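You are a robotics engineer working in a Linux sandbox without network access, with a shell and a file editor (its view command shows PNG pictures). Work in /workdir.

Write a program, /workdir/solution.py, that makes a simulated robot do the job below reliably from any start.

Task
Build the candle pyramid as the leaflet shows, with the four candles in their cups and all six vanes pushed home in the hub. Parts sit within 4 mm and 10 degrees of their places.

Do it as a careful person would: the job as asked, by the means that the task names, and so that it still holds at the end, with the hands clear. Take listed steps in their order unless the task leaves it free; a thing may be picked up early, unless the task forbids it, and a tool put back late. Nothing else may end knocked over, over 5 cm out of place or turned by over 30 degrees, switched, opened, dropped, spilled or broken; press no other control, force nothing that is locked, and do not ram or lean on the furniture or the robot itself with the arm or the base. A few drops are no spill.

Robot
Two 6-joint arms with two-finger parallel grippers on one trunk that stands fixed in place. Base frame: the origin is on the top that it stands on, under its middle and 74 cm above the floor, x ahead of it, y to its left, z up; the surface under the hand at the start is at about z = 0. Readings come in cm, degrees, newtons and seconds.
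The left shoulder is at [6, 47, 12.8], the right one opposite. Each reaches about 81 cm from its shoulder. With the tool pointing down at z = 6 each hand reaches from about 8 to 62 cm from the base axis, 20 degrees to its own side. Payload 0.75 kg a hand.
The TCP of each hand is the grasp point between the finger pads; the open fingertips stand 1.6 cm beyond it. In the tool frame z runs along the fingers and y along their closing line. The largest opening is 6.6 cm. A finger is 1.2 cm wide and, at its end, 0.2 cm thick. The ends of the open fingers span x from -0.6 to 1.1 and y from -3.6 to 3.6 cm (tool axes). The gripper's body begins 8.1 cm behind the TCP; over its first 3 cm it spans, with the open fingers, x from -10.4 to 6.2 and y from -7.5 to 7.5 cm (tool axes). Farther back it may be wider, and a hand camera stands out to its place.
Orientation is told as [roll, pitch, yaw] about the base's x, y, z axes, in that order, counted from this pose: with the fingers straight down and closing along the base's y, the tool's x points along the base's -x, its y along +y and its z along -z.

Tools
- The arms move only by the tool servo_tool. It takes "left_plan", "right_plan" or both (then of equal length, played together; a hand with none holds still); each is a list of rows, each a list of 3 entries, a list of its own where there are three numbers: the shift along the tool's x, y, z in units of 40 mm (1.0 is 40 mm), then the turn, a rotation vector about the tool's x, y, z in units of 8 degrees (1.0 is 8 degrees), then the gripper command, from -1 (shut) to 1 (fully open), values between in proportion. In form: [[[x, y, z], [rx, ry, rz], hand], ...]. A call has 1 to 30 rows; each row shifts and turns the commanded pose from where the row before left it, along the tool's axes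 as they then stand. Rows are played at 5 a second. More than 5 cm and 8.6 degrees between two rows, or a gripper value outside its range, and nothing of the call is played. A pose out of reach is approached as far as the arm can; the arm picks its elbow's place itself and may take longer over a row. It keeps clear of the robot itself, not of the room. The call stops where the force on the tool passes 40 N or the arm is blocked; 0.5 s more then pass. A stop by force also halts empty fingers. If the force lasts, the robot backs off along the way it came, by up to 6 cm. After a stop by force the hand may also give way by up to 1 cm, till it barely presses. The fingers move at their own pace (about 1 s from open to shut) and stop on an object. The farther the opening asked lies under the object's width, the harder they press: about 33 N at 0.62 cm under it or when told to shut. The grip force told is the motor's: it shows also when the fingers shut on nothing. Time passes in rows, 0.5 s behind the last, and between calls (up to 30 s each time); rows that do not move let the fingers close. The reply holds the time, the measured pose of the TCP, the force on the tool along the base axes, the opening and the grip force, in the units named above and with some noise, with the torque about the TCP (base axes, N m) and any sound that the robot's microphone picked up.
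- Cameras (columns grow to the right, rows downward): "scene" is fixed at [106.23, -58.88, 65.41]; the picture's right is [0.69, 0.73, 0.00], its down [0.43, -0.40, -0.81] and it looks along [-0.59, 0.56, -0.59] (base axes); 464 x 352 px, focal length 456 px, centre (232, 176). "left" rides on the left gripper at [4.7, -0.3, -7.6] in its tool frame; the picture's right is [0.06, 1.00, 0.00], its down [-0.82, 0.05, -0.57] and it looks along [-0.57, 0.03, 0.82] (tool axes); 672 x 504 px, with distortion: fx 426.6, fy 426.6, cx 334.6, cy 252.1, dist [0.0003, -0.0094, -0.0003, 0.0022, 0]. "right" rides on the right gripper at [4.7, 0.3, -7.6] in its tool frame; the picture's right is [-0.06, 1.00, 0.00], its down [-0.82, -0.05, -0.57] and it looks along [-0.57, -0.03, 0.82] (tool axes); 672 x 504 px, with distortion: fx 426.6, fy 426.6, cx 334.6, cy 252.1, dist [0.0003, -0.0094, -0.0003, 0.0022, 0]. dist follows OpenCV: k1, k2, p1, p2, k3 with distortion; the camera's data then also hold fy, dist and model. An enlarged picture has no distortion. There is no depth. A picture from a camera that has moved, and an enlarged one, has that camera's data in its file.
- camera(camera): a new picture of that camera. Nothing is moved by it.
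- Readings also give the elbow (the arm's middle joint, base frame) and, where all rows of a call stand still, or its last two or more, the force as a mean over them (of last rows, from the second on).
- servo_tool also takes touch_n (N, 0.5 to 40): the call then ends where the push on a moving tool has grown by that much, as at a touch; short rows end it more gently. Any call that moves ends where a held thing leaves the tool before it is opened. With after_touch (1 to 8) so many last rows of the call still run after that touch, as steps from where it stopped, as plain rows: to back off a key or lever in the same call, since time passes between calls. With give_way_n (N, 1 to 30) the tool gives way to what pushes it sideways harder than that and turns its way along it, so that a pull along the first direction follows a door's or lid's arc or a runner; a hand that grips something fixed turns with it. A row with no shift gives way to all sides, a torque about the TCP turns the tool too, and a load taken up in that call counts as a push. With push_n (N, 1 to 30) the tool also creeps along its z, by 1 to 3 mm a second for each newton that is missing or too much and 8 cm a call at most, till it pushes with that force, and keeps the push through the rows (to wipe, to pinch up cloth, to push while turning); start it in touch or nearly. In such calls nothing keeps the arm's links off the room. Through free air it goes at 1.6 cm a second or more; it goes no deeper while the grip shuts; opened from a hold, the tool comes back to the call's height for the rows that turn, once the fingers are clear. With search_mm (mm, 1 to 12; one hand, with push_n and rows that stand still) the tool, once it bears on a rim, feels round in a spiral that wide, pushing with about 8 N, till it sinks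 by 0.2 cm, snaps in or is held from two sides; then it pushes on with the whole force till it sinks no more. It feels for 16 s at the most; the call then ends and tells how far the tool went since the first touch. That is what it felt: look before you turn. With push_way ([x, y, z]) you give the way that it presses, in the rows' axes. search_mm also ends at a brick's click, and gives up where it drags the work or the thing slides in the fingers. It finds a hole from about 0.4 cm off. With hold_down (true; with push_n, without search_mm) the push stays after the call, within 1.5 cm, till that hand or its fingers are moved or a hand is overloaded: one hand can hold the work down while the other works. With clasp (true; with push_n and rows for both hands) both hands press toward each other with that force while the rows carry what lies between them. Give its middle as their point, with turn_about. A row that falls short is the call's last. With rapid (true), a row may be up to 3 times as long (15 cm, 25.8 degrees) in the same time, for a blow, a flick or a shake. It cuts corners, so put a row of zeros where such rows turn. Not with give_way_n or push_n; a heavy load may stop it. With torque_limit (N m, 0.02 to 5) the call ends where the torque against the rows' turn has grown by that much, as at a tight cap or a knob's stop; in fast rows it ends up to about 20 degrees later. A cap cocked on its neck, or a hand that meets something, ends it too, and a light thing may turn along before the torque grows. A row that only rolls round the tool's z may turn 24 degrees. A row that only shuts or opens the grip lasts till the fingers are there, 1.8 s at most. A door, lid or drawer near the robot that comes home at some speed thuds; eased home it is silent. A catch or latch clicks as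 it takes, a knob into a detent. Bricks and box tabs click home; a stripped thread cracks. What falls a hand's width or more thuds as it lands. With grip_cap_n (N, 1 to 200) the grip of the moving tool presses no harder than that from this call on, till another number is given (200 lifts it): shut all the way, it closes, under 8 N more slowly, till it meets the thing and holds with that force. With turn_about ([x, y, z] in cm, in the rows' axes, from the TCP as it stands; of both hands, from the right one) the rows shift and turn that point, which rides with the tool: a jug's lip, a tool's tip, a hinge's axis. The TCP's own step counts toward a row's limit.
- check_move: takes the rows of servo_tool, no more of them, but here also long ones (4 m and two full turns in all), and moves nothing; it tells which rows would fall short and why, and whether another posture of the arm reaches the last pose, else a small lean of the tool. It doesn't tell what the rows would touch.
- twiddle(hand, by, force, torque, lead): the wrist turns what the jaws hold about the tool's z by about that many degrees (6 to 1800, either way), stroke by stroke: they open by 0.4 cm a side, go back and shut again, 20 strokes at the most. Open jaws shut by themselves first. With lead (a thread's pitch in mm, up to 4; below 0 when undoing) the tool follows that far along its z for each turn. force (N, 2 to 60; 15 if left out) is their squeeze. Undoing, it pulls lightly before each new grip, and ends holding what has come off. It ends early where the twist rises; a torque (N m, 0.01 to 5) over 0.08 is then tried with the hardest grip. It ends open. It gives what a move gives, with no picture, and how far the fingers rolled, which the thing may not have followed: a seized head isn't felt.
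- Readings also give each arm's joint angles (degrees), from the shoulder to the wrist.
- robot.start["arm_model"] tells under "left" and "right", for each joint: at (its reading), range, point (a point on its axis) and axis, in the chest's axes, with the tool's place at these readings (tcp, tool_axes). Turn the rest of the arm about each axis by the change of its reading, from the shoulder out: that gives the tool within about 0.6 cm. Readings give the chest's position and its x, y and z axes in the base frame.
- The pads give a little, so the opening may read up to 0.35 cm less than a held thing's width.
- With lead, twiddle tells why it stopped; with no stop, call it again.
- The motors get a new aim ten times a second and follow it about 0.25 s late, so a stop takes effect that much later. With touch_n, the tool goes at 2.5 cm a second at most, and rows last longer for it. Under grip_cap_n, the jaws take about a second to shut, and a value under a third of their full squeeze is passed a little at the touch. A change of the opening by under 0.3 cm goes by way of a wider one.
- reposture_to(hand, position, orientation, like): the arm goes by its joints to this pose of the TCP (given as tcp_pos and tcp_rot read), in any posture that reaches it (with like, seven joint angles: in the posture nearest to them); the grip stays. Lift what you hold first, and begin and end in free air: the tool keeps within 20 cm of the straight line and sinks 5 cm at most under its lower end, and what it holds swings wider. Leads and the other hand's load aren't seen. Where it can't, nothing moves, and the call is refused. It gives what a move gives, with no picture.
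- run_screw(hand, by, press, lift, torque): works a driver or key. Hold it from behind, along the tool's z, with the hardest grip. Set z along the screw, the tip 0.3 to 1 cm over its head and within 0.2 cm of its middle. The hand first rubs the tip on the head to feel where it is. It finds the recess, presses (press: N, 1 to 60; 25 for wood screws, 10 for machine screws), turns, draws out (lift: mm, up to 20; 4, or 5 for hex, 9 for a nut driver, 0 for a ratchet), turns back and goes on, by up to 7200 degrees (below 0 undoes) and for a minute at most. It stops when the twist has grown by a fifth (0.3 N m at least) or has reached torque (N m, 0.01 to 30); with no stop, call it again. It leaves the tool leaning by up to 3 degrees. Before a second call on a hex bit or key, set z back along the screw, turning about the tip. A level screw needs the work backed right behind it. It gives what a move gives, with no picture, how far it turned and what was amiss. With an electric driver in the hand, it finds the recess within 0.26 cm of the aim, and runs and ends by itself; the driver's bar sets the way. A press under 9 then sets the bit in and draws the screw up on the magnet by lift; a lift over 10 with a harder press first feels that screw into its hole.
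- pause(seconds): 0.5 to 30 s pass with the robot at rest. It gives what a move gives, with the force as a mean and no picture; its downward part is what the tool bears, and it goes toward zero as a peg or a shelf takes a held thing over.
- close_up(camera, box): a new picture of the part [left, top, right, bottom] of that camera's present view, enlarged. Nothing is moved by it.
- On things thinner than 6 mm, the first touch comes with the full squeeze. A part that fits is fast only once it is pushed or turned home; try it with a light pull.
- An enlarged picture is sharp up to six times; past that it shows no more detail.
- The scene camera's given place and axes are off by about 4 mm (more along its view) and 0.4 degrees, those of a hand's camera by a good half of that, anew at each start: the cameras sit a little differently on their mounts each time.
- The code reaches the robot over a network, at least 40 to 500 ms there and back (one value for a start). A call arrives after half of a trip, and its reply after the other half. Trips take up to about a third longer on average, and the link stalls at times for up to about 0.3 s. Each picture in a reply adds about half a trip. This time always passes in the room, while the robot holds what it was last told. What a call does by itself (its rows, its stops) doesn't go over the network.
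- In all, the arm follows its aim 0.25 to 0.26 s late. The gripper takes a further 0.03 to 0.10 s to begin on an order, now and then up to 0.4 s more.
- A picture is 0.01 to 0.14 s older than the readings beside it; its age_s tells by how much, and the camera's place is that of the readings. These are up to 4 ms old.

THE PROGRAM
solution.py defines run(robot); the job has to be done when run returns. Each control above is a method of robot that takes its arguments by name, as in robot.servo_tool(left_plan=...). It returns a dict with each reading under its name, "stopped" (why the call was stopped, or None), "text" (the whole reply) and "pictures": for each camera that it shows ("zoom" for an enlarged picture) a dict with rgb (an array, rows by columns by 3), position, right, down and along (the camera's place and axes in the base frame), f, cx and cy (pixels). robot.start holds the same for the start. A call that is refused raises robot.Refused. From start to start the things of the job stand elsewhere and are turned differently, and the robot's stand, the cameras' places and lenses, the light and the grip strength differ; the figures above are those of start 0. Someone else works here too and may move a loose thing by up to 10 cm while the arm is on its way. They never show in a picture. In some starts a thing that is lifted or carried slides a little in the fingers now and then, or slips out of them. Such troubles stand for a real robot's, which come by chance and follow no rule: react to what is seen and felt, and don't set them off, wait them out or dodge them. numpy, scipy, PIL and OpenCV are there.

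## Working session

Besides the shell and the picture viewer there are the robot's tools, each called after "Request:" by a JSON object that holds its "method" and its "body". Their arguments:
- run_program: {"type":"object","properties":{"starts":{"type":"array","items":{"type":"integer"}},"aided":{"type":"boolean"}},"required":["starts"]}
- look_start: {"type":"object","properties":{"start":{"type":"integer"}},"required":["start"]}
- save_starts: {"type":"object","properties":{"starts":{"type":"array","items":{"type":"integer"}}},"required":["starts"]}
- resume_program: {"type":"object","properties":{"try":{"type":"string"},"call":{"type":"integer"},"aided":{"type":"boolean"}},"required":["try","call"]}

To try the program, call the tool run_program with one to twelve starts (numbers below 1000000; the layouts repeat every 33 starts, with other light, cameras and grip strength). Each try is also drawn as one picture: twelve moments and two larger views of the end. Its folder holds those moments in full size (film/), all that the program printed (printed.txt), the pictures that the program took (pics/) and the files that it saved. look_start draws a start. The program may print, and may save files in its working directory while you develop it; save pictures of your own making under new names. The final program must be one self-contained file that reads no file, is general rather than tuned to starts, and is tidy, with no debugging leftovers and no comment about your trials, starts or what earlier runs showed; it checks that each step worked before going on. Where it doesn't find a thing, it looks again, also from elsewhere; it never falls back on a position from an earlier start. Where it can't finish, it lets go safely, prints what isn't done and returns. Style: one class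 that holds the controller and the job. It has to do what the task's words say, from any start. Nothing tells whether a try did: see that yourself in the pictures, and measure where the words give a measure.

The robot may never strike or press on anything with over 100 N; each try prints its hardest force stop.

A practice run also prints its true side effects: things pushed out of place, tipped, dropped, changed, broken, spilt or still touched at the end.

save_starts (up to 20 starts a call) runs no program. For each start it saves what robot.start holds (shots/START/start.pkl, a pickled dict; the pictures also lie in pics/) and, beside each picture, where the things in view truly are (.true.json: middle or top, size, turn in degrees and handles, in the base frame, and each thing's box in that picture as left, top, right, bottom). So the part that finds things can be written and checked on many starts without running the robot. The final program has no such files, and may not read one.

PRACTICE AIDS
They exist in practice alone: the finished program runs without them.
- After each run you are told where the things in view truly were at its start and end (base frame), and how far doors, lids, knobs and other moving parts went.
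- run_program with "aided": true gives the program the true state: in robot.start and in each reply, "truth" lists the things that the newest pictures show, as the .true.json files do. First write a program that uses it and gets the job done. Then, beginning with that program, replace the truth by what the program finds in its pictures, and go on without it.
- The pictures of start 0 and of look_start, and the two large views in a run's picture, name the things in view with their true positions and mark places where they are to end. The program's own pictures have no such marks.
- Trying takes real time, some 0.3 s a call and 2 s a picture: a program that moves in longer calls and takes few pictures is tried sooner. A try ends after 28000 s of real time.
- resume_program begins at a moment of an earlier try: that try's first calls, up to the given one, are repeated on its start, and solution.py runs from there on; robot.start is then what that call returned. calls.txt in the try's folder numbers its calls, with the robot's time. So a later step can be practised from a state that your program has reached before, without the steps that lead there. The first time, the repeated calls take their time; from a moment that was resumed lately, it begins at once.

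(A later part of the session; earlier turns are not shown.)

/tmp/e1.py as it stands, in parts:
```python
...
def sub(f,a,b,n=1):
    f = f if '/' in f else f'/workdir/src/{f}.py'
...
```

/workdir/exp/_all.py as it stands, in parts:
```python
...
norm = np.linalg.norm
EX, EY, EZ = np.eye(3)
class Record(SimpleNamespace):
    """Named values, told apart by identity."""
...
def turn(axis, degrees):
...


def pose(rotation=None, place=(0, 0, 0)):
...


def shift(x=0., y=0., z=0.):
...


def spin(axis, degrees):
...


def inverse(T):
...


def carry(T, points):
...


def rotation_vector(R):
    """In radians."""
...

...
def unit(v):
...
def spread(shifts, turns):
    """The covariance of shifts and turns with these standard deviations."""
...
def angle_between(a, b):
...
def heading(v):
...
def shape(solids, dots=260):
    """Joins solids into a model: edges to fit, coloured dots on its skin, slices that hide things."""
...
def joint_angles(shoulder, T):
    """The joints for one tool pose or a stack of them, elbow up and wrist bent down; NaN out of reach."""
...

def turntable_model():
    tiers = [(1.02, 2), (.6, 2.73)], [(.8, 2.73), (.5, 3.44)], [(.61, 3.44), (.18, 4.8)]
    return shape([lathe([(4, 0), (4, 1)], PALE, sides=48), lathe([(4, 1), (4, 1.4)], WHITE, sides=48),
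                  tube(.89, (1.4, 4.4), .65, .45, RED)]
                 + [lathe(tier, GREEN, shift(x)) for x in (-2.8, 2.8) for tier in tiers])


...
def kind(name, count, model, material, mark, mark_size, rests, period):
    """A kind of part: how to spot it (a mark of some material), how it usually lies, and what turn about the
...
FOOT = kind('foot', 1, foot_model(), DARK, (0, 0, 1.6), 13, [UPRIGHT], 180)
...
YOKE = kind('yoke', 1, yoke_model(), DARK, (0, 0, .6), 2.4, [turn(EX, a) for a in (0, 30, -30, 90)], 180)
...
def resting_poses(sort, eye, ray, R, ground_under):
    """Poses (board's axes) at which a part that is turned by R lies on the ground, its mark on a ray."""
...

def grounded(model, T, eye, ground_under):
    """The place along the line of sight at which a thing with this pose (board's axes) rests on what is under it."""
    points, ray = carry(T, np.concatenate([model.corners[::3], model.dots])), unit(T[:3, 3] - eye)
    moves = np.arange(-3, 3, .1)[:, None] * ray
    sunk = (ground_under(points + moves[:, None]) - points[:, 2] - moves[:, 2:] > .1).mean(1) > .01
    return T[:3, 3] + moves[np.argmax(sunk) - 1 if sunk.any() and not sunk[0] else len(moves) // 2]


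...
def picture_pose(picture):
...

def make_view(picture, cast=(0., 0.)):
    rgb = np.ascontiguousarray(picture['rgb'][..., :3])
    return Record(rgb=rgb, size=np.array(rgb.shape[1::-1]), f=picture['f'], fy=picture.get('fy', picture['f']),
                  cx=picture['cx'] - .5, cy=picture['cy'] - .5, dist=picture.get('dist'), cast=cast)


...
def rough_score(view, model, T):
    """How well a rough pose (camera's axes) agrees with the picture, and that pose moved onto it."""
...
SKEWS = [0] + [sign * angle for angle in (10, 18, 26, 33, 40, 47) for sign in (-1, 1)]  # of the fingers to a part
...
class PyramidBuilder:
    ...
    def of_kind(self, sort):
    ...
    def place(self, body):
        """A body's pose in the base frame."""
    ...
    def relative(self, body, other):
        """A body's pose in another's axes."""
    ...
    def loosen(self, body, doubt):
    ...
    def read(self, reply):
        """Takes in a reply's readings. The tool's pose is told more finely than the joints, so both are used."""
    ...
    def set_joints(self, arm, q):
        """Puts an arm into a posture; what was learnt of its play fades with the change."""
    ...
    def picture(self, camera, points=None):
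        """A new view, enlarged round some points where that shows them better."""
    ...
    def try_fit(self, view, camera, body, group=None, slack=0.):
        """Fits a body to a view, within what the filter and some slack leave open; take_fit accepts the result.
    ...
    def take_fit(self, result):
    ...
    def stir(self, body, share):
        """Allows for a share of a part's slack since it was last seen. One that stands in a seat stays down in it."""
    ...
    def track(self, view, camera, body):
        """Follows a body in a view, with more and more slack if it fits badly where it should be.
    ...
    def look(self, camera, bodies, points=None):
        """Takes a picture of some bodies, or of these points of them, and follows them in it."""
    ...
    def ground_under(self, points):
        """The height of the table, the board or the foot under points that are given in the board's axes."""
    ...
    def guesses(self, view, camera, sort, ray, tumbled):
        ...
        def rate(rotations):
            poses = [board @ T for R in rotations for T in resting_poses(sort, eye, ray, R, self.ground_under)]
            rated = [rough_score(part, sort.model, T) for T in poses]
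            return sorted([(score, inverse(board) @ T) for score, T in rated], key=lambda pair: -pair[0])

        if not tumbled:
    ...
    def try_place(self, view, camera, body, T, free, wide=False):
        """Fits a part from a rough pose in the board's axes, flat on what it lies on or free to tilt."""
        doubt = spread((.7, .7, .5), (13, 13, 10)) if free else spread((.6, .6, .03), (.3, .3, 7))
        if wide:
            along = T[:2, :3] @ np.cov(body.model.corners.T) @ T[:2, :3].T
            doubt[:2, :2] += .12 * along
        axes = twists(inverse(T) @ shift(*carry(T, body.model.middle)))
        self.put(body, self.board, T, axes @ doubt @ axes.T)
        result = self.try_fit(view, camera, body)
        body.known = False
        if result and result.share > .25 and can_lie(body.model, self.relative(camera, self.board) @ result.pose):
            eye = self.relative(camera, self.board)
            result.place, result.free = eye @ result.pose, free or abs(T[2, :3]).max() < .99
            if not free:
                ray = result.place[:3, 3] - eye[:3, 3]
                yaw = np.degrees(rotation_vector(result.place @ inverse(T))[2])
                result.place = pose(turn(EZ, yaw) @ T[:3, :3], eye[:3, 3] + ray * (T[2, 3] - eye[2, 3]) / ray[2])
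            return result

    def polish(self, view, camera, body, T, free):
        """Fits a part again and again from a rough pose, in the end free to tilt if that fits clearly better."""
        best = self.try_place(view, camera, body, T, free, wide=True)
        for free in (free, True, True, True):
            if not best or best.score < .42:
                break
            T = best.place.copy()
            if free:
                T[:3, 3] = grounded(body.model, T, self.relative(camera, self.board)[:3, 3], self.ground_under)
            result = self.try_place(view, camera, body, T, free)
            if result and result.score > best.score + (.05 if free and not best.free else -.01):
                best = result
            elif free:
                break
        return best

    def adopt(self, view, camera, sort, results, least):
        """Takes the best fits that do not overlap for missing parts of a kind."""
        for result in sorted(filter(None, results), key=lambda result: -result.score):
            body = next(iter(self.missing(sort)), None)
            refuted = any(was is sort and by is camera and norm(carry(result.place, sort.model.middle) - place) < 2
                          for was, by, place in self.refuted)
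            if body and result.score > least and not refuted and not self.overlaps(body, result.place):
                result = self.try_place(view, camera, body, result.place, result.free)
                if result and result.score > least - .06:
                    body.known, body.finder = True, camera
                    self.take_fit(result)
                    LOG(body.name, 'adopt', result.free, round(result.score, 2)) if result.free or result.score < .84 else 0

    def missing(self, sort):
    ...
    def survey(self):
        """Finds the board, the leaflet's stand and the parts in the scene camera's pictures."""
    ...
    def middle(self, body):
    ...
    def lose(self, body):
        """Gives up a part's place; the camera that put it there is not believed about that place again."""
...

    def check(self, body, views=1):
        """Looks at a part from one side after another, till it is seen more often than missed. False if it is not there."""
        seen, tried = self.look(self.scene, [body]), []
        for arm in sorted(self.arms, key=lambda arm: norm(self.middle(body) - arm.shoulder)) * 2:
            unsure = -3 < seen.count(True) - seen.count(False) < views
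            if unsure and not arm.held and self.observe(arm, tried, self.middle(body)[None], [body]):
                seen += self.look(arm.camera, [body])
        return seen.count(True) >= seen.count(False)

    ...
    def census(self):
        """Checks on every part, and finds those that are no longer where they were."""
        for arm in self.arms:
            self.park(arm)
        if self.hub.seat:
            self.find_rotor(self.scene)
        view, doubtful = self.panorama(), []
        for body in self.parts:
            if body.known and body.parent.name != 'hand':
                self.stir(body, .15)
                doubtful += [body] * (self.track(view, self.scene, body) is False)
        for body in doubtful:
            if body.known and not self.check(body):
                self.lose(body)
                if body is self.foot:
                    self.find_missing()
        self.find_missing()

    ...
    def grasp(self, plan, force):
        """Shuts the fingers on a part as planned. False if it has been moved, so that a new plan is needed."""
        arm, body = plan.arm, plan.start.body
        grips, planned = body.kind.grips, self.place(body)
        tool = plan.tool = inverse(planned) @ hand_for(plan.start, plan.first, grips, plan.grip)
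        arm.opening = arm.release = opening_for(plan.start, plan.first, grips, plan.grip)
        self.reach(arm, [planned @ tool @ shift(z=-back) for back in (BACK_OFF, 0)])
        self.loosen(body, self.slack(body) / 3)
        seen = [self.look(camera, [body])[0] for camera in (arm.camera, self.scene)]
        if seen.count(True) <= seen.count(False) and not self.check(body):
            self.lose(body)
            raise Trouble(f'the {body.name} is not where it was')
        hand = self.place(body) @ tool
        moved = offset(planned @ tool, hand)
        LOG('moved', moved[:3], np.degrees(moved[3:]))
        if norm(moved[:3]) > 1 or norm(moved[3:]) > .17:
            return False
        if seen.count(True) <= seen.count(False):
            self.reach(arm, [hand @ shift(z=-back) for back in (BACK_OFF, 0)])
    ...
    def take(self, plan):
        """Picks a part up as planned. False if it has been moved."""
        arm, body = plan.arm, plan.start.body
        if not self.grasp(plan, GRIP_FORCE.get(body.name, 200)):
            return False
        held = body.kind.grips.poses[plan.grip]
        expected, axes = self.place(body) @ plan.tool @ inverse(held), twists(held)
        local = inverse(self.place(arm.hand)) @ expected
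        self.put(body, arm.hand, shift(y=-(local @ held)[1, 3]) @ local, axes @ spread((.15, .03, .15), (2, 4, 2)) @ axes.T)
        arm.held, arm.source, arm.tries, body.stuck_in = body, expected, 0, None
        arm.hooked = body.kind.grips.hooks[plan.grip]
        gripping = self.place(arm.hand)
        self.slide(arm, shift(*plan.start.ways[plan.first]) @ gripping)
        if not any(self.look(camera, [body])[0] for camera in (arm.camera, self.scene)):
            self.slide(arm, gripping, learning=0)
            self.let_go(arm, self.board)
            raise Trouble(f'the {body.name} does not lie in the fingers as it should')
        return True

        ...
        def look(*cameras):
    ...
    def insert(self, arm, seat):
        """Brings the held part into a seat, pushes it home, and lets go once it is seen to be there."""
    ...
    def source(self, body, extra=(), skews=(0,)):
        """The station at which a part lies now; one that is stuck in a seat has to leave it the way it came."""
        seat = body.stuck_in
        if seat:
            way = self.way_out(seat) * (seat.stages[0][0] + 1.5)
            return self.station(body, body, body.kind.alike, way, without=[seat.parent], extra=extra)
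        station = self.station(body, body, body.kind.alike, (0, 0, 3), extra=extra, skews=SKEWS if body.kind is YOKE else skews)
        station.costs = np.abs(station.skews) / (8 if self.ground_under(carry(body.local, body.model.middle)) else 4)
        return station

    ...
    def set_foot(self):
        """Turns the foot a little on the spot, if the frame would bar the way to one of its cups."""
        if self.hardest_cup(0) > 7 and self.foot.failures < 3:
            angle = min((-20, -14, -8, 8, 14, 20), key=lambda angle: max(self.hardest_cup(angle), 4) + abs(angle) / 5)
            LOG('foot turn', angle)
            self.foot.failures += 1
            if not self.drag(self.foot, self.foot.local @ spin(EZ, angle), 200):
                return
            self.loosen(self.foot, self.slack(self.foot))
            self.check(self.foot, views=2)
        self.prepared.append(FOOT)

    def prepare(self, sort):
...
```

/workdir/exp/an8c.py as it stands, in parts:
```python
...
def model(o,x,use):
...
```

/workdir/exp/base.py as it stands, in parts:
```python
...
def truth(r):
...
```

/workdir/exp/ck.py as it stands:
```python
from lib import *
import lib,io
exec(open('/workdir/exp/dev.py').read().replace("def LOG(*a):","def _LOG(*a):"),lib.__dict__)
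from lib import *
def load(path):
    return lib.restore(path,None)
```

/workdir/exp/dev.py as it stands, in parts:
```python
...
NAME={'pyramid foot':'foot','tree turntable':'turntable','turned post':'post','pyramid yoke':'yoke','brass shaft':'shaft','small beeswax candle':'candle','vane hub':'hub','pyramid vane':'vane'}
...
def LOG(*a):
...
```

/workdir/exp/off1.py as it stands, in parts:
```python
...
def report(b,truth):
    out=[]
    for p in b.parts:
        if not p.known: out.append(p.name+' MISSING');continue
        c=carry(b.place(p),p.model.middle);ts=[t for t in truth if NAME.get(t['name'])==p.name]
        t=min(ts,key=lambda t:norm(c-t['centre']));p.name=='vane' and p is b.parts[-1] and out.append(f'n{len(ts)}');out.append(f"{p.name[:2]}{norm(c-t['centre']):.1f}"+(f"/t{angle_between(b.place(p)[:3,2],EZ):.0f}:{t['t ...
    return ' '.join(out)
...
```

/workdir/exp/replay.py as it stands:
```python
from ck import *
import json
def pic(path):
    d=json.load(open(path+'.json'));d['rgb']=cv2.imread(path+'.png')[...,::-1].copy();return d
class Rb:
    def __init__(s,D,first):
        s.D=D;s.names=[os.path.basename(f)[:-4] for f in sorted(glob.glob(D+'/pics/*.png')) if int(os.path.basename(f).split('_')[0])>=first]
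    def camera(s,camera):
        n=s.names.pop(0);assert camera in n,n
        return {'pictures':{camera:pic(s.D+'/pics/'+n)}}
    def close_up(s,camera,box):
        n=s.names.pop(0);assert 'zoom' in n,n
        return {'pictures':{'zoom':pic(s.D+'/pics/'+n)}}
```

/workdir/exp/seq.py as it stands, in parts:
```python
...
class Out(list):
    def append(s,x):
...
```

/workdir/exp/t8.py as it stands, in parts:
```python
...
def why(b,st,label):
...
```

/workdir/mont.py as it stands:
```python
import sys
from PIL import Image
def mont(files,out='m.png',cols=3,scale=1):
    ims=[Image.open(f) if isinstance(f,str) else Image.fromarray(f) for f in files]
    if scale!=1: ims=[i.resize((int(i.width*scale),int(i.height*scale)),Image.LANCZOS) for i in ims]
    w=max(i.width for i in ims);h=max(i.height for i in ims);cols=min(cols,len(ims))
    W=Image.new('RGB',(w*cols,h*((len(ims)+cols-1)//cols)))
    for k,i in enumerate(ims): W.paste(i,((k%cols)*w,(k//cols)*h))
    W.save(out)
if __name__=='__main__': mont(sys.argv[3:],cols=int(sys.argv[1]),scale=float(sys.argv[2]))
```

View /workdir/m.png

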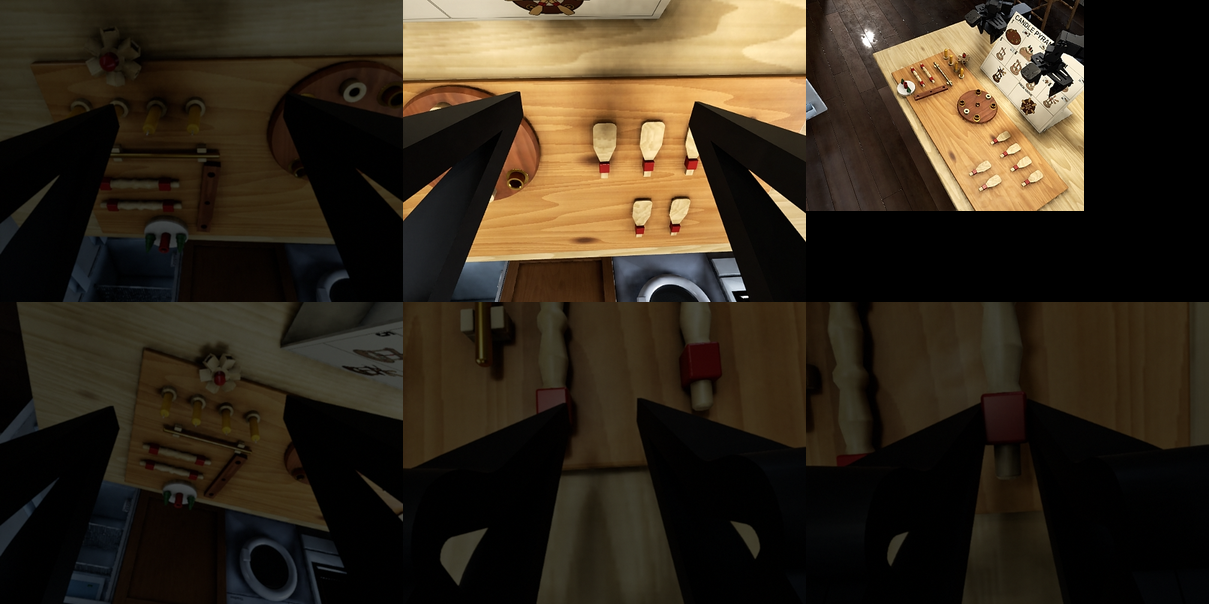

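```bash
cd /workdir; cat /tmp/e1.py 2>/dev/null || cp exp/edit.py /tmp/e1.py; python3 - <<'EOF'
exec(open('/workdir/exp/edit.py').read())
sub('b_view', """def make_view(picture, cast=(0., 0.)):
    rgb = np.ascontiguousarray(picture['rgb'][..., :3])
    return Record(rgb=rgb, size=np.array(rgb.shape[1::-1]), f=picture['f'], fy=picture.get('fy', picture['f']),
                  cx=picture['cx'] - .5, cy=picture['cy'] - .5, dist=picture.get('dist'), cast=cast)
""", """def make_view(picture):
    \"\"\"A picture with its lens, brightened if it is underexposed.\"\"\"
    rgb = np.ascontiguousarray(picture['rgb'][..., :3])
    gain = float(np.clip(185 / (np.percentile(rgb[::4, ::4].max(2), 96) + 1), 1, 8))
    rgb = cv2.convertScaleAbs(rgb, alpha=gain)
    return Record(rgb=rgb, size=np.array(rgb.shape[1::-1]), f=picture['f'], fy=picture.get('fy', picture['f']),
                  cx=picture['cx'] - .5, cy=picture['cy'] - .5, dist=picture.get('dist'), cast=(0., 0.))
""")
sub('a_parts', """def grounded(model""", """def at_height(T, eye, height):
    \"\"\"A pose moved along the line of sight to a height.\"\"\"
    return pose(T[:3, :3], eye + (T[:3, 3] - eye) * (height - eye[2]) / (T[2, 3] - eye[2]))


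def grounded(model""")
sub('e_look', """            poses = [board @ T for R in rotations for T in resting_poses(sort, eye, ray, R, self.ground_under)]
            rated = [rough_score(part, sort.model, T) for T in poses]
            return sorted([(score, inverse(board) @ T) for score, T in rated], key=lambda pair: -pair[0])
""", """            poses = [T for R in rotations for T in resting_poses(sort, eye, ray, R, self.ground_under)]
            rated = sorted([(*rough_score(part, sort.model, board @ T), T[2, 3]) for T in poses], key=lambda row: -row[0])
            return [(score, at_height(inverse(board) @ T, eye, height)) for score, T, height in rated[:16]]
""")
sub('e_look', """                ray = result.place[:3, 3] - eye[:3, 3]
                yaw = np.degrees(rotation_vector(result.place @ inverse(T))[2])
                result.place = pose(turn(EZ, yaw) @ T[:3, :3], eye[:3, 3] + ray * (T[2, 3] - eye[2, 3]) / ray[2])
""", """                yaw = np.degrees(rotation_vector(result.place @ inverse(T))[2])
                result.place = at_height(pose(turn(EZ, yaw) @ T[:3, :3], result.place[:3, 3]), eye[:3, 3], T[2, 3])
""")
EOF
cd exp; cat >> replay.py <<'EOF'
def hand_view(b,D,name):
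    arm=b.left if 'left' in name else b.right;P=pic(D+'/pics/'+name);s=-arm.side
    nominal=pose(np.array([(.06*-s,1,0),(-.82,.05*-s,-.57),(-.57,.03*-s,.82)]).T,(4.7,.3*s,-7.6));u,_,w=np.linalg.svd(nominal[:3,:3]);nominal[:3,:3]=u@w
    b.set_joints(arm,joint_angles(arm.shoulder,picture_pose(P)@inverse(nominal)));b.loosen(arm.hand,spread(.2,.4))
    b.robot=Rb(D,int(name.split('_')[0]));return arm,b.picture(arm.camera)
def scores(b,v,cam):
    return ' '.join(f'{p.name[:4]}{r.score:.2f}' for p in b.parts if p.known for r in [b.try_fit(v,cam,p)] if r and r.share>.3)
def errors(b,i):
    sys.path.insert(0,'/workdir');import tr;cwd=os.getcwd();os.chdir('/workdir');truth=tr.truth(i%33);os.chdir(cwd)
    out=[];d0=None
    for p in b.parts:
        if not p.known: out.append(p.name+' MISSING');continue
        c=b.middle(p);t=min([t for t in truth if NAME.get(t['name'])==p.name],key=lambda t:norm(c-t['centre']));d=c-t['centre']
        if d0 is None: d0=d*(1,1,0)
        if norm(d-d0)<5: out.append(f"{p.name[:2]}{norm((d-d0)[:2]):.1f}/{d[2]:.1f}".replace('0.','.')+(f"/t{angle_between(b.place(p)[:3,2],EZ):.0f}:{t['tilt']}" if p.name in('hub','yoke','turntable') else ''))
    return ' '.join(out)
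EOF
cat > t11.py <<'EOF'
from replay import *
D='../runs/031_start60';b=load(D+'/ck_0022_0.pkl')
for n in ('025_right','028_right','031_right'):
    arm,v=hand_view(b,D,n);print(n,v.cast,scores(b,v,arm.camera))
for s in (60,61,53,59,41,96,34,71,90,35):
    D=f'../runs/031_start{s}';b=load(sorted(glob.glob(D+'/ck_*'))[0])
    for p in b.parts: p.known=False
    b.seats=[]
    b.robot=Rb(D,1);b.survey();print(s,errors(b,s))
EOF
python3 t11.py
```

```text
import re
def sub(f,a,b,n=1):
    f = f if '/' in f else f'/workdir/src/{f}.py'
    s=open(f).read(); assert s.count(a)>=1,(f,a); open(f,'w').write(s.replace(a,b,n))
025_right [0.05 0.2 ] turn0.81 post0.94 post0.91 yoke0.69 shaf0.73 cand0.82 cand0.79 cand0.82 cand0.79 hub0.77
028_right [0.   0.12] foot0.89 turn0.85 post0.94 post0.91 yoke0.57 shaf0.81 vane0.85 vane0.89 vane0.85 vane0.82
031_right [0.17 0.34] turn0.28 post0.97 post0.83 yoke0.50
candle adopt False 0.82
yoke adopt True 0.93
hub adopt True 0.79
60 fo.0/-.0 tu.1/-.0/t0:0 po.2/-.0 po.2/-.0 yo.8/-1.0/t4:0 sh.8/-.0 ca.2/-.0 ca.2/-.0 ca.2/-.0 ca.2/-.0 hu.7/.8/t1:0 va.0/-.0 va.1/-.0 va.1/-.0 va.1/-.0 va.1/-.0
shaft adopt False 0.75
61 fo.0/-.0 tu.1/-.0/t0:0 po.0/-.0 po.1/-.0 yo.1/-.0/t0:0 sh.5/-.0 ca.1/-.0 ca.1/-.0 ca.1/-.0 ca.1/-.0 hu.1/-.0/t0:0 va.1/-.0 va.0/-.0 va.1/-.0 va.1/-.0 va.1/-.0
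candle adopt False 0.81
candle adopt False 0.8
candle adopt False 0.84
yoke adopt True 0.93
hub adopt False 0.79
53 fo.0/-.0 tu.2/-.0/t0:0 po.2/-.0 po.2/-.0 yo.6/-.5/t2:0 sh.2/-.0 ca.2/-.0 ca.1/-.0 ca.1/-.0 ca.2/-.0 hu.2/-.0/t0:0 va.2/-.0 va.1/-.0 va.1/-.0 va.0/-.0 va.2/-.0
shaft adopt False 0.79
turntable adopt True 0.96
yoke adopt True 0.92
59 fo.0/-.0 tu.1/.1/t18:18 po.0/-.0 po.1/-.0 yo.6/-.7/t2:0 sh.8/-.0 ca.2/-.0 ca.1/-.0 ca.3/-.0 ca.3/-.0 hu.0/-.0/t0:0 va.2/-.0 va.2/-.0 va.1/-.0 va.1/-.0 va.2/-.0
candle adopt False 0.82
hub adopt True 0.87
41 fo.0/-.0 tu.1/-.0/t0:0 po.1/-.0 po.1/-.0 yo.0/-.0/t0:0 sh.1/-.0 ca.0/-.0 ca.1/-.0 ca.1/-.0 ca.1/-.0 hu.3/.3/t81:81 va.1/-.0 va.1/-.0 va.1/-.0 va.1/-.0 va.2/-.0
candle adopt False 0.8
yoke adopt True 0.95
hub adopt False 0.82
96 fo.0/-.0 tu.1/-.0/t0:0 po.1/-.0 po.1/-.0 yo.1/-.1/t30:29 sh.1/-.0 ca.1/-.0 ca.1/-.0 ca.2/-.0 ca.1/-.0 hu.1/-.0/t0:0 va.1/-.0 va.1/-.0 va.1/-.0 va.1/-.0 va.1/-.0
candle adopt False 0.83
candle adopt False 0.82
hub adopt False 0.83
34 fo.0/-.0 tu.1/-.0/t0:0 po.2/-.0 po.2/-.0 yo.2/-.0/t90:90 sh.1/-.0 ca.1/-.0 ca.2/-.0 ca.1/-.0 ca.1/-.0 hu.1/-.0/t0:0 va.0/-.0 va.1/-.0 va.1/-.0 va.0/-.0 va.1/-.0
candle adopt False 0.83
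candle adopt False 0.78
candle adopt False 0.82
candle adopt False 0.84
yoke adopt True 0.85
hub adopt False 0.81
vane adopt True 0.89
71 fo.0/-.0 tu.1/-.0/t0:0 po.1/-.0 po.1/-.0 yo.7/-.5/t34:29 sh.0/-.0 ca.0/-.0 ca.1/-.0 ca.2/-.0 ca.2/-.0 hu.1/-.0/t0:0 va.1/-.0 va.0/-.0 va.0/-.0 va.1/-.0 va.8/-.5
shaft adopt False 0.73
hub adopt True 0.88
90 fo.0/-.0 tu.1/-.0/t0:0 po.1/-.0 po.1/-.0 yo.0/-.0/t0:0 sh.4/-.0 ca.1/-.0 ca.1/-.0 ca.1/-.0 ca.1/-.0 hu.3/.5/t1:0 va.1/-.0 va.1/-.0 va.1/-.0 va.0/-.0 va.0/-.0
candle adopt False 0.82
candle adopt False 0.8
turntable adopt True 0.94
hub adopt True 0.89
35 fo.0/-.0 tu.4/.3/t0:0 po.1/-.0 po.1/-.0 yo.1/-.0/t0:0 sh.1/-.0 ca.1/-.0 ca.1/-.0 ca.2/-.0 ca.0/-.0 hu.6/.6/t60:60 va.1/-.0 va.1/-.0 va.0/-.0 va.1/-.0 va.1/-.0
```

```bash
cd /workdir; python3 - <<'EOF'
exec(open('/workdir/exp/edit.py').read())
sub('e_look', "doubt = spread((.7, .7, .5), (13, 13, 10)) if free", "doubt = spread((.7, .7, .15), (13, 13, 10)) if free")
sub('e_look', """            if not free:
                yaw = np.degrees(rotation_vector(result.place @ inverse(T))[2])
""", """            if free:
                result.place[:3, 3] = grounded(body.model, result.place, eye[:3, 3], self.ground_under)
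            else:
                yaw = np.degrees(rotation_vector(result.place @ inverse(T))[2])
""")
sub('e_look', """            T = best.place.copy()
            if free:
                T[:3, 3] = grounded(body.model, T, self.relative(camera, self.board)[:3, 3], self.ground_under)
            result = self.try_place(view, camera, body, T, free)
""", """            result = self.try_place(view, camera, body, best.place, free)
""")
EOF
cd exp; sed -i 's/^for n in .*/for n in ():/' t11.py; python3 t11.py | grep -v "adopt False"
```

```text
yoke adopt True 0.93
hub adopt True 0.8
60 fo.0/-.0 tu.1/-.0/t0:0 po.2/-.0 po.2/-.0 yo.1/-.1/t2:0 sh.8/-.0 ca.2/-.0 ca.2/-.0 ca.2/-.0 ca.2/-.0 hu1.3/1.3/t1:0 va.0/-.0 va.1/-.0 va.1/-.0 va.1/-.0 va.1/-.0
61 fo.0/-.0 tu.1/-.0/t0:0 po.0/-.0 po.1/-.0 yo.1/-.0/t0:0 sh.5/-.0 ca.1/-.0 ca.1/-.0 ca.2/-.0 ca.1/-.0 hu.1/-.0/t0:0 va.1/-.0 va.0/-.0 va.1/-.0 va.1/-.0 va.1/-.0
53 fo.0/-.0 tu.2/-.0/t0:0 po.2/-.0 po.2/-.0 yo.1/-.0/t0:0 sh.2/-.0 ca.2/-.0 ca.1/-.0 ca.1/-.0 ca.2/-.0 hu.2/-.0/t0:0 va.2/-.0 va.1/-.0 va.0/-.0 va.1/-.0 va.2/-.0
turntable adopt True 0.95
yoke adopt True 0.92
59 fo.0/-.0 tu.2/-.2/t18:18 po.1/-.0 po.1/-.0 yo.1/-.1/t1:0 sh.8/-.0 ca.2/-.0 ca.1/-.0 ca.3/-.0 ca.2/-.0 hu.0/-.0/t0:0 va.2/-.0 va.2/-.0 va.1/-.0 va.1/-.0 va.2/-.0
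turntable adopt True 0.91
hub adopt True 0.85
41 fo.0/-.0 tu.1/-.0/t0:0 po.1/-.0 po.1/-.0 yo.0/-.0/t0:0 sh.1/-.0 ca.0/-.0 ca.1/-.0 ca.1/-.0 ca.1/-.0 hu.4/-.2/t81:81 va.1/-.0 va.1/-.0 va.1/-.0 va.1/-.0 va.2/-.0
turntable adopt True 0.94
yoke adopt True 0.95
96 fo.0/-.0 tu.2/-.0/t0:0 po.1/-.0 po.1/-.0 yo.2/-.1/t30:29 sh.1/-.0 ca.1/-.0 ca.1/-.0 ca.2/-.0 ca.1/-.0 hu.1/-.0/t0:0 va.1/-.0 va.2/-.0 va.1/-.0 va.1/-.0 va.1/-.0
34 fo.0/-.0 tu.1/-.0/t0:0 po.2/-.0 po.2/-.0 yo.2/-.0/t90:90 sh.1/-.0 ca.1/-.0 ca.2/-.0 ca.1/-.0 ca.1/-.0 hu.1/-.0/t0:0 va.0/-.0 va.1/-.0 va.1/-.0 va.0/-.0 va.1/-.0
turntable adopt True 0.91
yoke adopt True 0.85
vane adopt True 0.92
71 fo.0/-.0 tu.1/-.0/t0:0 po.1/-.0 po.1/-.0 yo.2/-.1/t35:29 sh.0/-.0 ca.0/-.0 ca.1/-.0 ca.2/-.0 ca.2/-.0 hu.1/-.0/t0:0 va.1/-.0 va.1/-.1 va.1/-.0 va.0/-.0 va.0/-.0
vane adopt True 0.91
90 fo.0/-.0 tu.1/-.0/t0:0 po.1/-.0 po.1/-.0 yo.0/-.0/t0:0 sh.4/-.0 ca.1/-.0 ca.1/-.0 ca.1/-.0 ca.1/-.0 hu.1/-.0/t0:0 va.0/-.0 va.1/-.0 va.1/-.0 va.0/-.0 va.1/-.1
hub adopt True 0.89
35 fo.0/-.0 tu.0/-.0/t0:0 po.1/-.0 po.1/-.0 yo.1/-.0/t0:0 sh.1/-.0 ca.1/-.0 ca.1/-.0 ca.2/-.0 ca.0/-.0 hu1.2/1.0/t60:60 va.1/-.0 va.1/-.0 va.0/-.0 va.1/-.0 va.1/-.0
```

```bash
cd /workdir; python3 - <<'EOF'
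exec(open('/workdir/exp/edit.py').read())
sub('e_look', """                    self.take_fit(result)
                    LOG(body.name, 'adopt'""", """                    self.take_fit(result)
                    self.doubt_level(body, camera)
                    LOG(body.name, 'adopt'""")
sub('e_look', """    def adopt(self""", """    def doubt_level(self, body, camera):
        \"\"\"Near the board's rim, one camera cannot tell how high a part lies, and so how far away.\"\"\"
        if np.ptp(self.ground_under(carry(body.local, body.model.middle) + 3 * np.r_[np.eye(3), -np.eye(3)])):
            sight = np.r_[unit(self.relative(camera, body)[:3, 3] - body.model.middle), 0, 0, 0]
            self.loosen(body, np.outer(sight, sight))

    def settle(self, body):
        \"\"\"Lifts a loose part out of the level ground that it seems to reach into.\"\"\"
        points = carry(body.local, body.model.corners)
        levels = self.ground_under(points)
        sunk = levels[0] - points[:, 2].min()
        if sunk > .1 and not np.ptp(levels):
            body.local = shift(z=sunk) @ body.local
            self.loosen(body, spread(sunk, 0))

    def adopt(self""")
sub('j_job', """        station = self.station(body, body, body.kind.alike, (0, 0, 3), extra=extra, skews=SKEWS""", """        self.settle(body)
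        station = self.station(body, body, body.kind.alike, (0, 0, 3), extra=extra, skews=SKEWS""")
sub('h_find', """    def check(self, body, views=1):
        \"\"\"Looks at a part from one side after another, till it is seen more often than missed. False if it is not there.\"\"\"
        seen, tried = self.look(self.scene, [body]), []
""", """    def check(self, body, views=1, seen=None):
        \"\"\"Looks at a part from one side after another, till it is seen more often than missed. False if it is not there.\"\"\"
        seen, tried = list(seen or self.look(self.scene, [body])), []
""")
sub('h_find', """                doubtful += [body] * (self.track(view, self.scene, body) is False)
        for body in doubtful:
            if body.known and not self.check(body):
""", """                doubtful += [body] * (self.track(view, self.scene, body) is False or body.failures >= 1)
        for body in doubtful:
            self.stir(body, min(body.failures, 2))
            if body.known and not self.check(body, views=1 + (body.failures >= 1)):
""")
sub('i_hand', """        if seen.count(True) <= seen.count(False) and not self.check(body):
            self.lose(body)""", """        if seen.count(True) <= seen.count(False) and not self.check(body, seen=seen):
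            self.lose(body)""")
sub('i_hand', """        if not any(self.look(camera, [body])[0] for camera in (arm.camera, self.scene)):
            self.slide""", """        seen = self.look(arm.camera, [body])
        if not seen[0] and not self.check(body, seen=seen + self.look(self.scene, [body])):
            self.slide""")
sub('j_job', """            self.check(self.foot, views=2)
        self.prepared.append(FOOT)""", """            self.check(self.foot, views=2)
        self.foot.failures = 0
        self.prepared.append(FOOT)""")
EOF
grep -v " look " runs/031_start96/log.txt | cut -c1-200 | head -60; ls runs/031_start96; grep -n "foot turn\|gripped foot" -A3 runs/031_start53/log.txt | head
```

```text
[0 0s] start
[15 13s] candle adopt False 0.83
[15 13s] yoke adopt True 0.96
[15 13s] hub adopt False 0.83
[16 13s] group (0.62, np.float64(1.0))
[18 33s] group (0.7, np.float64(2.5))
[19 33s] group (0.63, np.float64(0.8))
[21 41s] group (0.82, np.float64(1.0))
[21 41s] TRUTH foot d[ 0.29 -0.13  0.24] | turntable d[ 0.21 -0.02  0.17] | post d[ 0.34 -0.1   0.12] | post d[ 0.33 -0.04  0.04] | yoke d[ 0.3  -0.05  0.06] | shaft d[-0.21  0.07 -0.03] | candle d[ 0
[21 41s] STEP 0 cpu 18 real 122 MB 203
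[21 41s] STEP 0 cpu 22 real 139 MB 203
[21 41s] prepare yoke None ('left', np.float64(13.8), 'left', np.float64(0.6))
[24 58s] moved [ 0.32  0.03 -0.29] [-0.52  0.59  0.03]
[25 61s]   home_in [ 0.02 -0.01 -0.11]
[26 64s]   home_in [-0.04 -0.03 -0.11]
[27 64s] gripped yoke 0.01 1.05 18.2 -18
[29 68s] TROUBLE the fingers did not get a good hold of the yoke
[29 68s] STEP 0 cpu 29 real 192 MB 203
[43 82s] STEP 0 cpu 30 real 222 MB 203
[43 82s] prepare yoke None ('left', np.float64(17.8), 'left', np.float64(0.6))
[52 113s] LOST yoke [69.77  7.    1.47]
[52 113s] TROUBLE the yoke is not where it was
[52 113s] STEP 0 cpu 38 real 274 MB 203
[81 168s] yoke adopt True 0.85
[81 168s] STEP 0 cpu 68 real 408 MB 203
[81 168s] prepare yoke None None
[81 168s] STEP 0 cpu 75 real 417 MB 203
[81 168s] prepare hub 1.19 None
[81 168s] STEP 0 cpu 77 real 418 MB 203
[81 168s] plan turntable right 0.29 direct
[84 184s] moved [-0.1   0.01  0.06] [ 0.04 -0.1  -0.24]
[85 186s]   home_in [-0.03  0.01 -0.14]
[86 188s]   home_in [ 0.01 -0.14 -0.04]
[87 189s] gripped turntable 1.7 1.78 22.5 0
[92 196s]   doubt [0.08 0.1  0.08]
[94 199s]   doubt [0.03 0.05 0.02]
[94 199s] TRUTH foot [48.4, 5.1, 2.9] t0 d[0.13 0.04 0.12] | turntable [48.2, 5.2, 8.0] t0 d[0.14 0.07 0.12] | 
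[96 202s]   home_in [-0.04 -0.04  0.  ]
[97 203s] peck turntable 1 [0.14 0.06] [-1.7, -2.5, 2.0]
[100 203s]   doubt [0.02 0.03 0.02]
[100 203s] TRUTH foot [48.4, 5.1, 2.9] t0 d[0.12 0.04 0.12] | turntable [48.4, 5.1, 5.5] t0 d[0.08 0.03 0.14] | 
[100 203s] seen [0.12 0.06]
[104 206s]   doubt [0.02 0.03 0.02]
[104 206s] TRUTH foot [48.4, 5.1, 2.9] t0 d[0.12 0.04 0.13] | turntable [48.4, 5.2, 5.4] t0 d[0.13 0.02 0.14] | 
[104 206s] in [0.01 0.09] [8.4, 7.6, 4.1]
[109 211s] TRUTH turntable [48.4, 5.2, 5.4] t0 d[0.15 0.01 0.14] | 
[109 211s] MISFIT tu0.2
[109 211s] STEP 1 cpu 80 real 512 MB 203
[109 211s] plan post right 1.64 direct
[113 222s] moved [-0.02  0.06 -0.04] [ 0.26 -0.2  -0.16]
[114 224s]   home_in [0.05 0.02 0.08]
[115 227s]   home_in [-0.03 -0.13  0.12]
[116 228s] gripped post 1.5 1.58 23.0 0
[122 241s]   doubt [0.08 0.12 0.08]
[124 244s]   doubt [0.04 0.06 0.03]
[124 244s] TRUTH foot [48.4, 5.1, 2.9] t0 d[0.13 0.06 0.11] | post [48.3, 11.4, 12.7] t180 d[0.06 0.07 0.12] | 
[126 246s]   home_in [-0.13 -0.05  0.  ]
[128 248s]   home_in [ 0.09  0.19 -0.  ]
[130 250s]   home_in [ 0.04  0.12 -0.  ]
[131 252s] peck post 1.3 [0.64 0.05] [1.9, 1.9, 2.4]
calls.txt
ck_0021_0.pkl
ck_0029_0.pkl
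ck_0043_0.pkl
ck_0052_0.pkl
ck_0081_0.pkl
ck_0109_1.pkl
ck_0143_2.pkl
ck_0173_3.pkl
ck_0206_3.pkl
ck_0218_3.pkl
ck_0228_3.pkl
ck_0238_3.pkl
ck_0248_3.pkl
ck_0258_3.pkl
ck_0268_3.pkl
film
film.png
log.txt
ov
pics
printed.txt
solution.py
```

```bash
cd /workdir; cat src/g_move.py
```

```text
    # ------------------------------------------------------------ moving

    def rows(self, arm, aims):
        """The servo's rows that take an arm's command through these postures."""
        rows = []
        for q in aims:
            whole = offset(*tool_pose(arm.shoulder, np.array([arm.aim, q])))
            count = int(max(norm(whole[:3]) / 4.2, np.degrees(norm(whole[3:])) / 7.5)) + 1
            poses = tool_pose(arm.shoulder, np.linspace(arm.aim, q, count + 1))
            for step in map(offset, poses, poses[1:]):
                rows.append([(step[:3] / 4).tolist(), (np.degrees(step[3:]) / 8).tolist(), 2 * arm.opening / WIDEST - 1])
            arm.aim = q
        return rows

    def play(self, arm, aims, **options):
        """Commands an arm through some postures, and notices if it is stopped or loses what it holds."""
        if arm.adrift:
            self.anchor(arm)
        rows = self.rows(arm, aims)
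        for first in range(0, len(rows), 30):
            arm.adrift = True
            stopped = self.read(self.robot.servo_tool(**{arm.name + '_plan': rows[first:first + 30]}, **options))['stopped']
            arm.adrift = bool(stopped)
            self.feel_loads()
            if stopped:
                raise Trouble(f'a move was stopped: {stopped}')

    def feel_loads(self):
        for arm in self.arms:
            if arm.held and arm.gap < .35:
                body, arm.held, arm.opening, arm.adrift = arm.held, None, arm.release, True
                self.lose(body)
                for _ in range(2):
                    self.read(self.robot.servo_tool(**{arm.name + '_plan': [[[0] * 3, [0] * 3, 2 * arm.opening / WIDEST - 1]]}))
                raise Trouble(f'the {body.name} slipped out of the fingers')

    def neutral(self, arm):
        """The command under which an arm stays where it is without pushing."""
        return arm.q - lag(arm.q, 0) - arm.bias

    def anchor(self, arm):
        """Sends an arm to where it is, so that its command is known exactly again."""
        arm.aim, arm.adrift = self.neutral(arm), False
        T = tool_pose(arm.shoulder, arm.aim)
        self.read(self.robot.reposture_to(hand=arm.name, position=T[:3, 3].tolist(), orientation=told_turn(T),
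                                          like=self.reply[arm.name + '_joint angles']))

    def follow(self, arm, postures, learning=.15):
        """Takes the joints through some postures; each is commanded ahead by its sag and its friction. A share of
        what is missed at the end goes into later commands."""
        aims, reached, way = [], arm.q, np.zeros(6)
        for q in postures:
            moves = np.abs(q - reached) > .06
            way, reached = np.where(moves, np.sign(q - reached), way), np.where(moves, q, reached)
            aims.append(q - lag(q, way) - arm.bias)
        self.play(arm, aims)
        arm.bias += learning * np.clip(arm.q - reached, -1, 1)

    def go(self, arm, goal, insist=True):
        """Takes an arm to a posture by a clear way; if need be, the other arm is parked first."""
        path = self.route(arm, goal) if np.isfinite(goal).all() else None
        if path is None and insist and not self.other(arm).held:
            self.park(self.other(arm), insist=False)
            return self.go(arm, goal, insist=False)
        if path is None:
            raise Trouble(f'the {arm.name} arm finds no clear way')
        postures = []
        for a, b in zip([arm.q] + path, path):
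            steps = np.linspace(0, 1, int(travel(b - a) / 2.7) + 4)[1:, None]
            postures += list(a + (b - a) * (steps - .12 * np.sin(2 * np.pi * steps)))
        self.follow(arm, postures)

    def trace(self, arm, poses, learning=.15):
        """Takes the hand through some poses that lie near each other."""
        postures = self.postures(arm, np.array(poses))
        if not ((np.abs(np.diff(postures, axis=0, prepend=[arm.q])) < 25).all()
                and (postures > JOINT_LOW - 9).all() and (postures < JOINT_HIGH + 4).all()):
            raise Trouble(f'the {arm.name} arm cannot go straight there')
        self.follow(arm, postures, learning)

    def slide(self, arm, T, step=.8, learning=.15):
        """Takes the hand to a pose on a straight line."""
        start = self.place(arm.hand)
        whole = offset(start, T)
        parts = np.linspace(0, 1, int(max(norm(whole[:3]), 12 * norm(whole[3:])) / step) + 2)[1:]
        self.trace(arm, [start @ nudge(whole * part) for part in parts], learning)

    def home_in(self, arm, T, back, points, across, within, tries=3):
        """Takes the hand to a pose, again and again from a little way back, till some of its points are no
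        farther off than within; across weighs the directions."""
        for count in range(tries):
            if count:
                self.slide(arm, shift(*back) @ T, learning=0)
            self.slide(arm, T, .4, learning=.5 / (1 + count / 2))
            misses = (carry(self.place(arm.hand), points) - carry(T, points)) @ across
            LOG('  home_in', misses[0])
            if norm(misses, axis=1).max() < within:
                break

    def set_fingers(self, arm, opening, force=200):
        if arm.adrift:
            self.anchor(arm)
        arm.opening = opening
        self.play(arm, [arm.aim], grip_cap_n=force)

    def park(self, arm, insist=True):
        goal = self.postures(arm, pose(aim(-20 * arm.side, 80), (28, 36 * arm.side, 30)))
        if travel(goal - arm.q) > 4:
            self.go(arm, goal, insist)

    def reach(self, arm, poses):
        """Takes the hand to the first of some poses that it is going to work at, with the other arm out of the way."""
        other, postures = self.other(arm), self.postures(arm, np.array(poses))
        bounds = boxes(self.arm_solids(other))
        if np.isfinite(postures).all() and min(self.spaces(arm, q, WIDEST, bounds).min() for q in postures) < 3:
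            self.park(other)
        self.go(arm, postures[0])

    def viewpoints(self, arm, spots, subjects, doubt=np.eye(3), way=EZ):
        """Postures in which an arm's camera shows some spots, the best first: those with a free view that leaves
        the least of a doubt about their place across a way."""
        middle, eye = spots.mean(0), arm.camera.local[:3, 3]
        spots = np.concatenate([spots + 1.2 * side for side in (*np.eye(3), *-np.eye(3))])
        hands = np.array([pose(aim(azimuth, slope + 17), middle - aim(azimuth, slope)[:, 2] * distance) @ shift(*-eye)
                          for azimuth in range(-135, 136, 15) for slope in (10, 22, 35, 50) for distance in (27, 34, 42)])
        postures = self.postures(arm, hands)
        solids, bounds = self.solids([arm, *subjects]), self.obstacles([arm])
        across, rated = np.eye(3) - np.outer(way, way), []
        for q, hand, cost in zip(postures, hands, strain(postures)):
            if cost < 3 and hand[2, 3] > 12:
                place = carry(hand, eye)
                ray = unit(middle - place)
                shown = 1 - hidden(spots - place, gather_slices([(model, shift(*-place) @ T) for model, T in solids])).mean()
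                left = np.linalg.inv(np.linalg.inv(doubt) + shown ** 2 * (np.eye(3) - .99 * np.outer(ray, ray)) / .025 ** 2)
                rated.append((np.sqrt(np.trace(across @ left)) * 50 + 3 * (1 - shown) + cost / 3 + travel(q - arm.q) / 80, q))
        for _, q in sorted(rated, key=lambda pair: pair[0]):
            if self.spaces(arm, q, WIDEST, bounds).min() >= 3:
                yield q

    def observe(self, arm, tried, *wanted):
        """Takes an arm to the best of its viewpoints that it has not tried yet. False if there is none."""
        fresh = (q for q in self.viewpoints(arm, *wanted) if all(travel(q - old) > 10 for old in tried))
        for q in islice(fresh, 4):
            tried.append(q)
            if travel(q - arm.q) < 4:
                return True
            if self.route(arm, q):
                self.go(arm, q, insist=False)
                return True
        return False
```

```bash
cd /workdir; grep -i yoke runs/031_start96/printed.txt | head -5; python3 -c "
from tr import *
for i in (30,5,24,1): print([t for t in truth(i) if 'yoke' in t['name']][0])"; cd exp; cat > t12.py <<'EOF'
from t8 import *
b=load('../runs/031_start96/ck_0081_0.pkl');y=b.of_kind(YOKE)[0]
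print(b.board.local[:3,3],heading(b.board.local[:3,0]),carry(y.local,y.model.middle),heading(y.local[:3,0]),y.local[2,:3])
y.shunned=[]
for dx in (0,.3,.6):
  for dyaw in (0,):
    m=np.array([69.7+.2,7.7,.6])+(dx,0,0)
    y.local=inverse(b.board.local)@shift(*m)@spin(EZ,heading(b.place(y)[:3,0])+dyaw)@shift(z=-.6)
    print(carry(y.local,y.model.middle));st=b.source(y);why(b,st,'take')
EOF
python3 t12.py; ls ../runs/031_start96/film | head -20
```

```text
Not done: yoke, shaft, candle, candle, candle, candle, hub, vane, vane, vane, vane, vane, vane. Last trouble: no hand can bring the yoke to its seat.
{'name': 'pyramid yoke', 'centre': [69.1, 7.6, 1.5], 'size': [15.6, 2.4, 1.2], 'yaw': 95.0, 'tilt': 29, 'foot_top_z': [0.0, 2.9], 'box': [192, 222, 244, 278]}
{'name': 'pyramid yoke', 'centre': [69.6, 21.7, 1.5], 'size': [15.6, 2.4, 1.2], 'yaw': 85.0, 'tilt': 29, 'foot_top_z': [0.0, 2.9], 'box': [228, 256, 291, 321]}
{'name': 'pyramid yoke', 'centre': [70.8, 12.8, 0.6], 'size': [15.6, 2.4, 1.2], 'yaw': 89.0, 'tilt': 0, 'foot_top_z': [0.0, 1.2], 'box': [194, 230, 230, 279]}
{'name': 'pyramid yoke', 'centre': [70.5, -15.4, 1.2], 'size': [15.6, 2.4, 1.2], 'yaw': -88.0, 'tilt': 90, 'foot_top_z': [0.0, 2.4], 'box': [150, 173, 174, 209]}
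[51.43  5.25 -0.01] -0.34643907323657025 [18.1   2.31  1.48] 77.89378209418966 [-0.2   0.47  0.86]
[18.45  2.56  0.61]
take left rough 18 ok 6 seating 0 [(np.float64(4.0), 1522, False), (np.float64(4.4), 1523, False), (np.float64(4.5), 1521, False)]
take right rough 0 ok 0 seating 0 []
[18.75  2.56  0.61]
take left rough 13 ok 5 seating 0 [(np.float64(4.3), 1522, False), (np.float64(4.5), 1521, False), (np.float64(5.0), 1523, False)]
take right rough 0 ok 0 seating 0 []
[19.05  2.56  0.61]
take left rough 9 ok 5 seating 0 [(np.float64(4.6), 1521, False), (np.float64(4.7), 1522, False), (np.float64(5.5), 1520, False)]
take right rough 0 ok 0 seating 0 []
00_0s.png
01_28s.png
02_64s.png
03_82s.png
04_120s.png
05_152s.png
06_209s.png
07_268s.png
08_326s.png
09_376s.png
10_436s.png
11_475s.png
```

```bash
cd /workdir/exp; ls ../runs/031_start96/pics | grep png | sed -n '20,62p' | tr '\n' ' '; sed -n '/^\[43 82s\] prepare/,/^\[81 168s\] prepare/p' ../runs/031_start96/log.txt | cut -c1-200; cd ..; python3 mont.py 3 .62 $(ls runs/031_start96/ov/00{2,4,5}*.jpg | head -9)
```

```text
030_zoom.png 042_scene.png 043_zoom.png 044_zoom.png 045_zoom.png 046_zoom.png 047_zoom.png 048_zoom.png 049_zoom.png 050_zoom.png 051_zoom.png 052_zoom.png 056_left.png 057_zoom.png 058_zoom.png 061_zoom.png 064_zoom.png 070_scene.png 071_zoom.png 072_zoom.png 073_zoom.png 074_zoom.png 075_zoom.png 076_zoom.png 077_zoom.png 078_zoom.png 079_zoom.png 080_zoom.png 081_scene.png 082_zoom.png 083_zoom.png 084_zoom.png 085_zoom.png 086_zoom.png 087_zoom.png 088_zoom.png 089_zoom.png 090_zoom.png 091_zoom.png 094_left.png 097_right.png 100_right.png 101_zoom.png [43 82s] prepare yoke None ('left', np.float64(17.8), 'left', np.float64(0.6))
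[46 101s]   look left f427 yoke-.54/z3.0/s.9
[47 101s]   look scene f2900 yoke-.59/z1.6/s.9
[48 101s]   look scene f2900 yoke-.60/z2.1/s.9
[50 106s]   look left f1028 yoke-.50/z3.2/s.9
[52 113s]   look right f1037 yoke-.52/z1.5/s.9
[52 113s] LOST yoke [69.77  7.    1.47]
[52 113s] TROUBLE the yoke is not where it was
[52 113s] STEP 0 cpu 38 real 274 MB 203
[66 127s]   look scene f484 foot+.94/z.4/s.7 turn+.93/z.3/s.6 post+.93/z.6/s.8 post+.94/z.6/s.8 shaf+.95/z.5/s.5 cand+.87/z.9/s.7 cand+.90/z.6/s.5 cand+.89/z.8/s.8 cand+.77>.86/z.9/s.8 hub+.83/z.4/s.6
[79 152s]   look left f427 foot+.91/z1.4/s.6 vane?.75/z.5/s1.0 vane+.94/z2.4/s.8 vane+.91/z1.6/s.8
[81 168s] yoke adopt True 0.85
[81 168s]   look right f427 foot+.90/z1.0/s.7 turn+.87/z1.1/s.5 post+.97/z1.5/s1.0 vane+.97/z1.8/s.4
[81 168s] STEP 0 cpu 68 real 408 MB 203
[81 168s] prepare yoke None None
```

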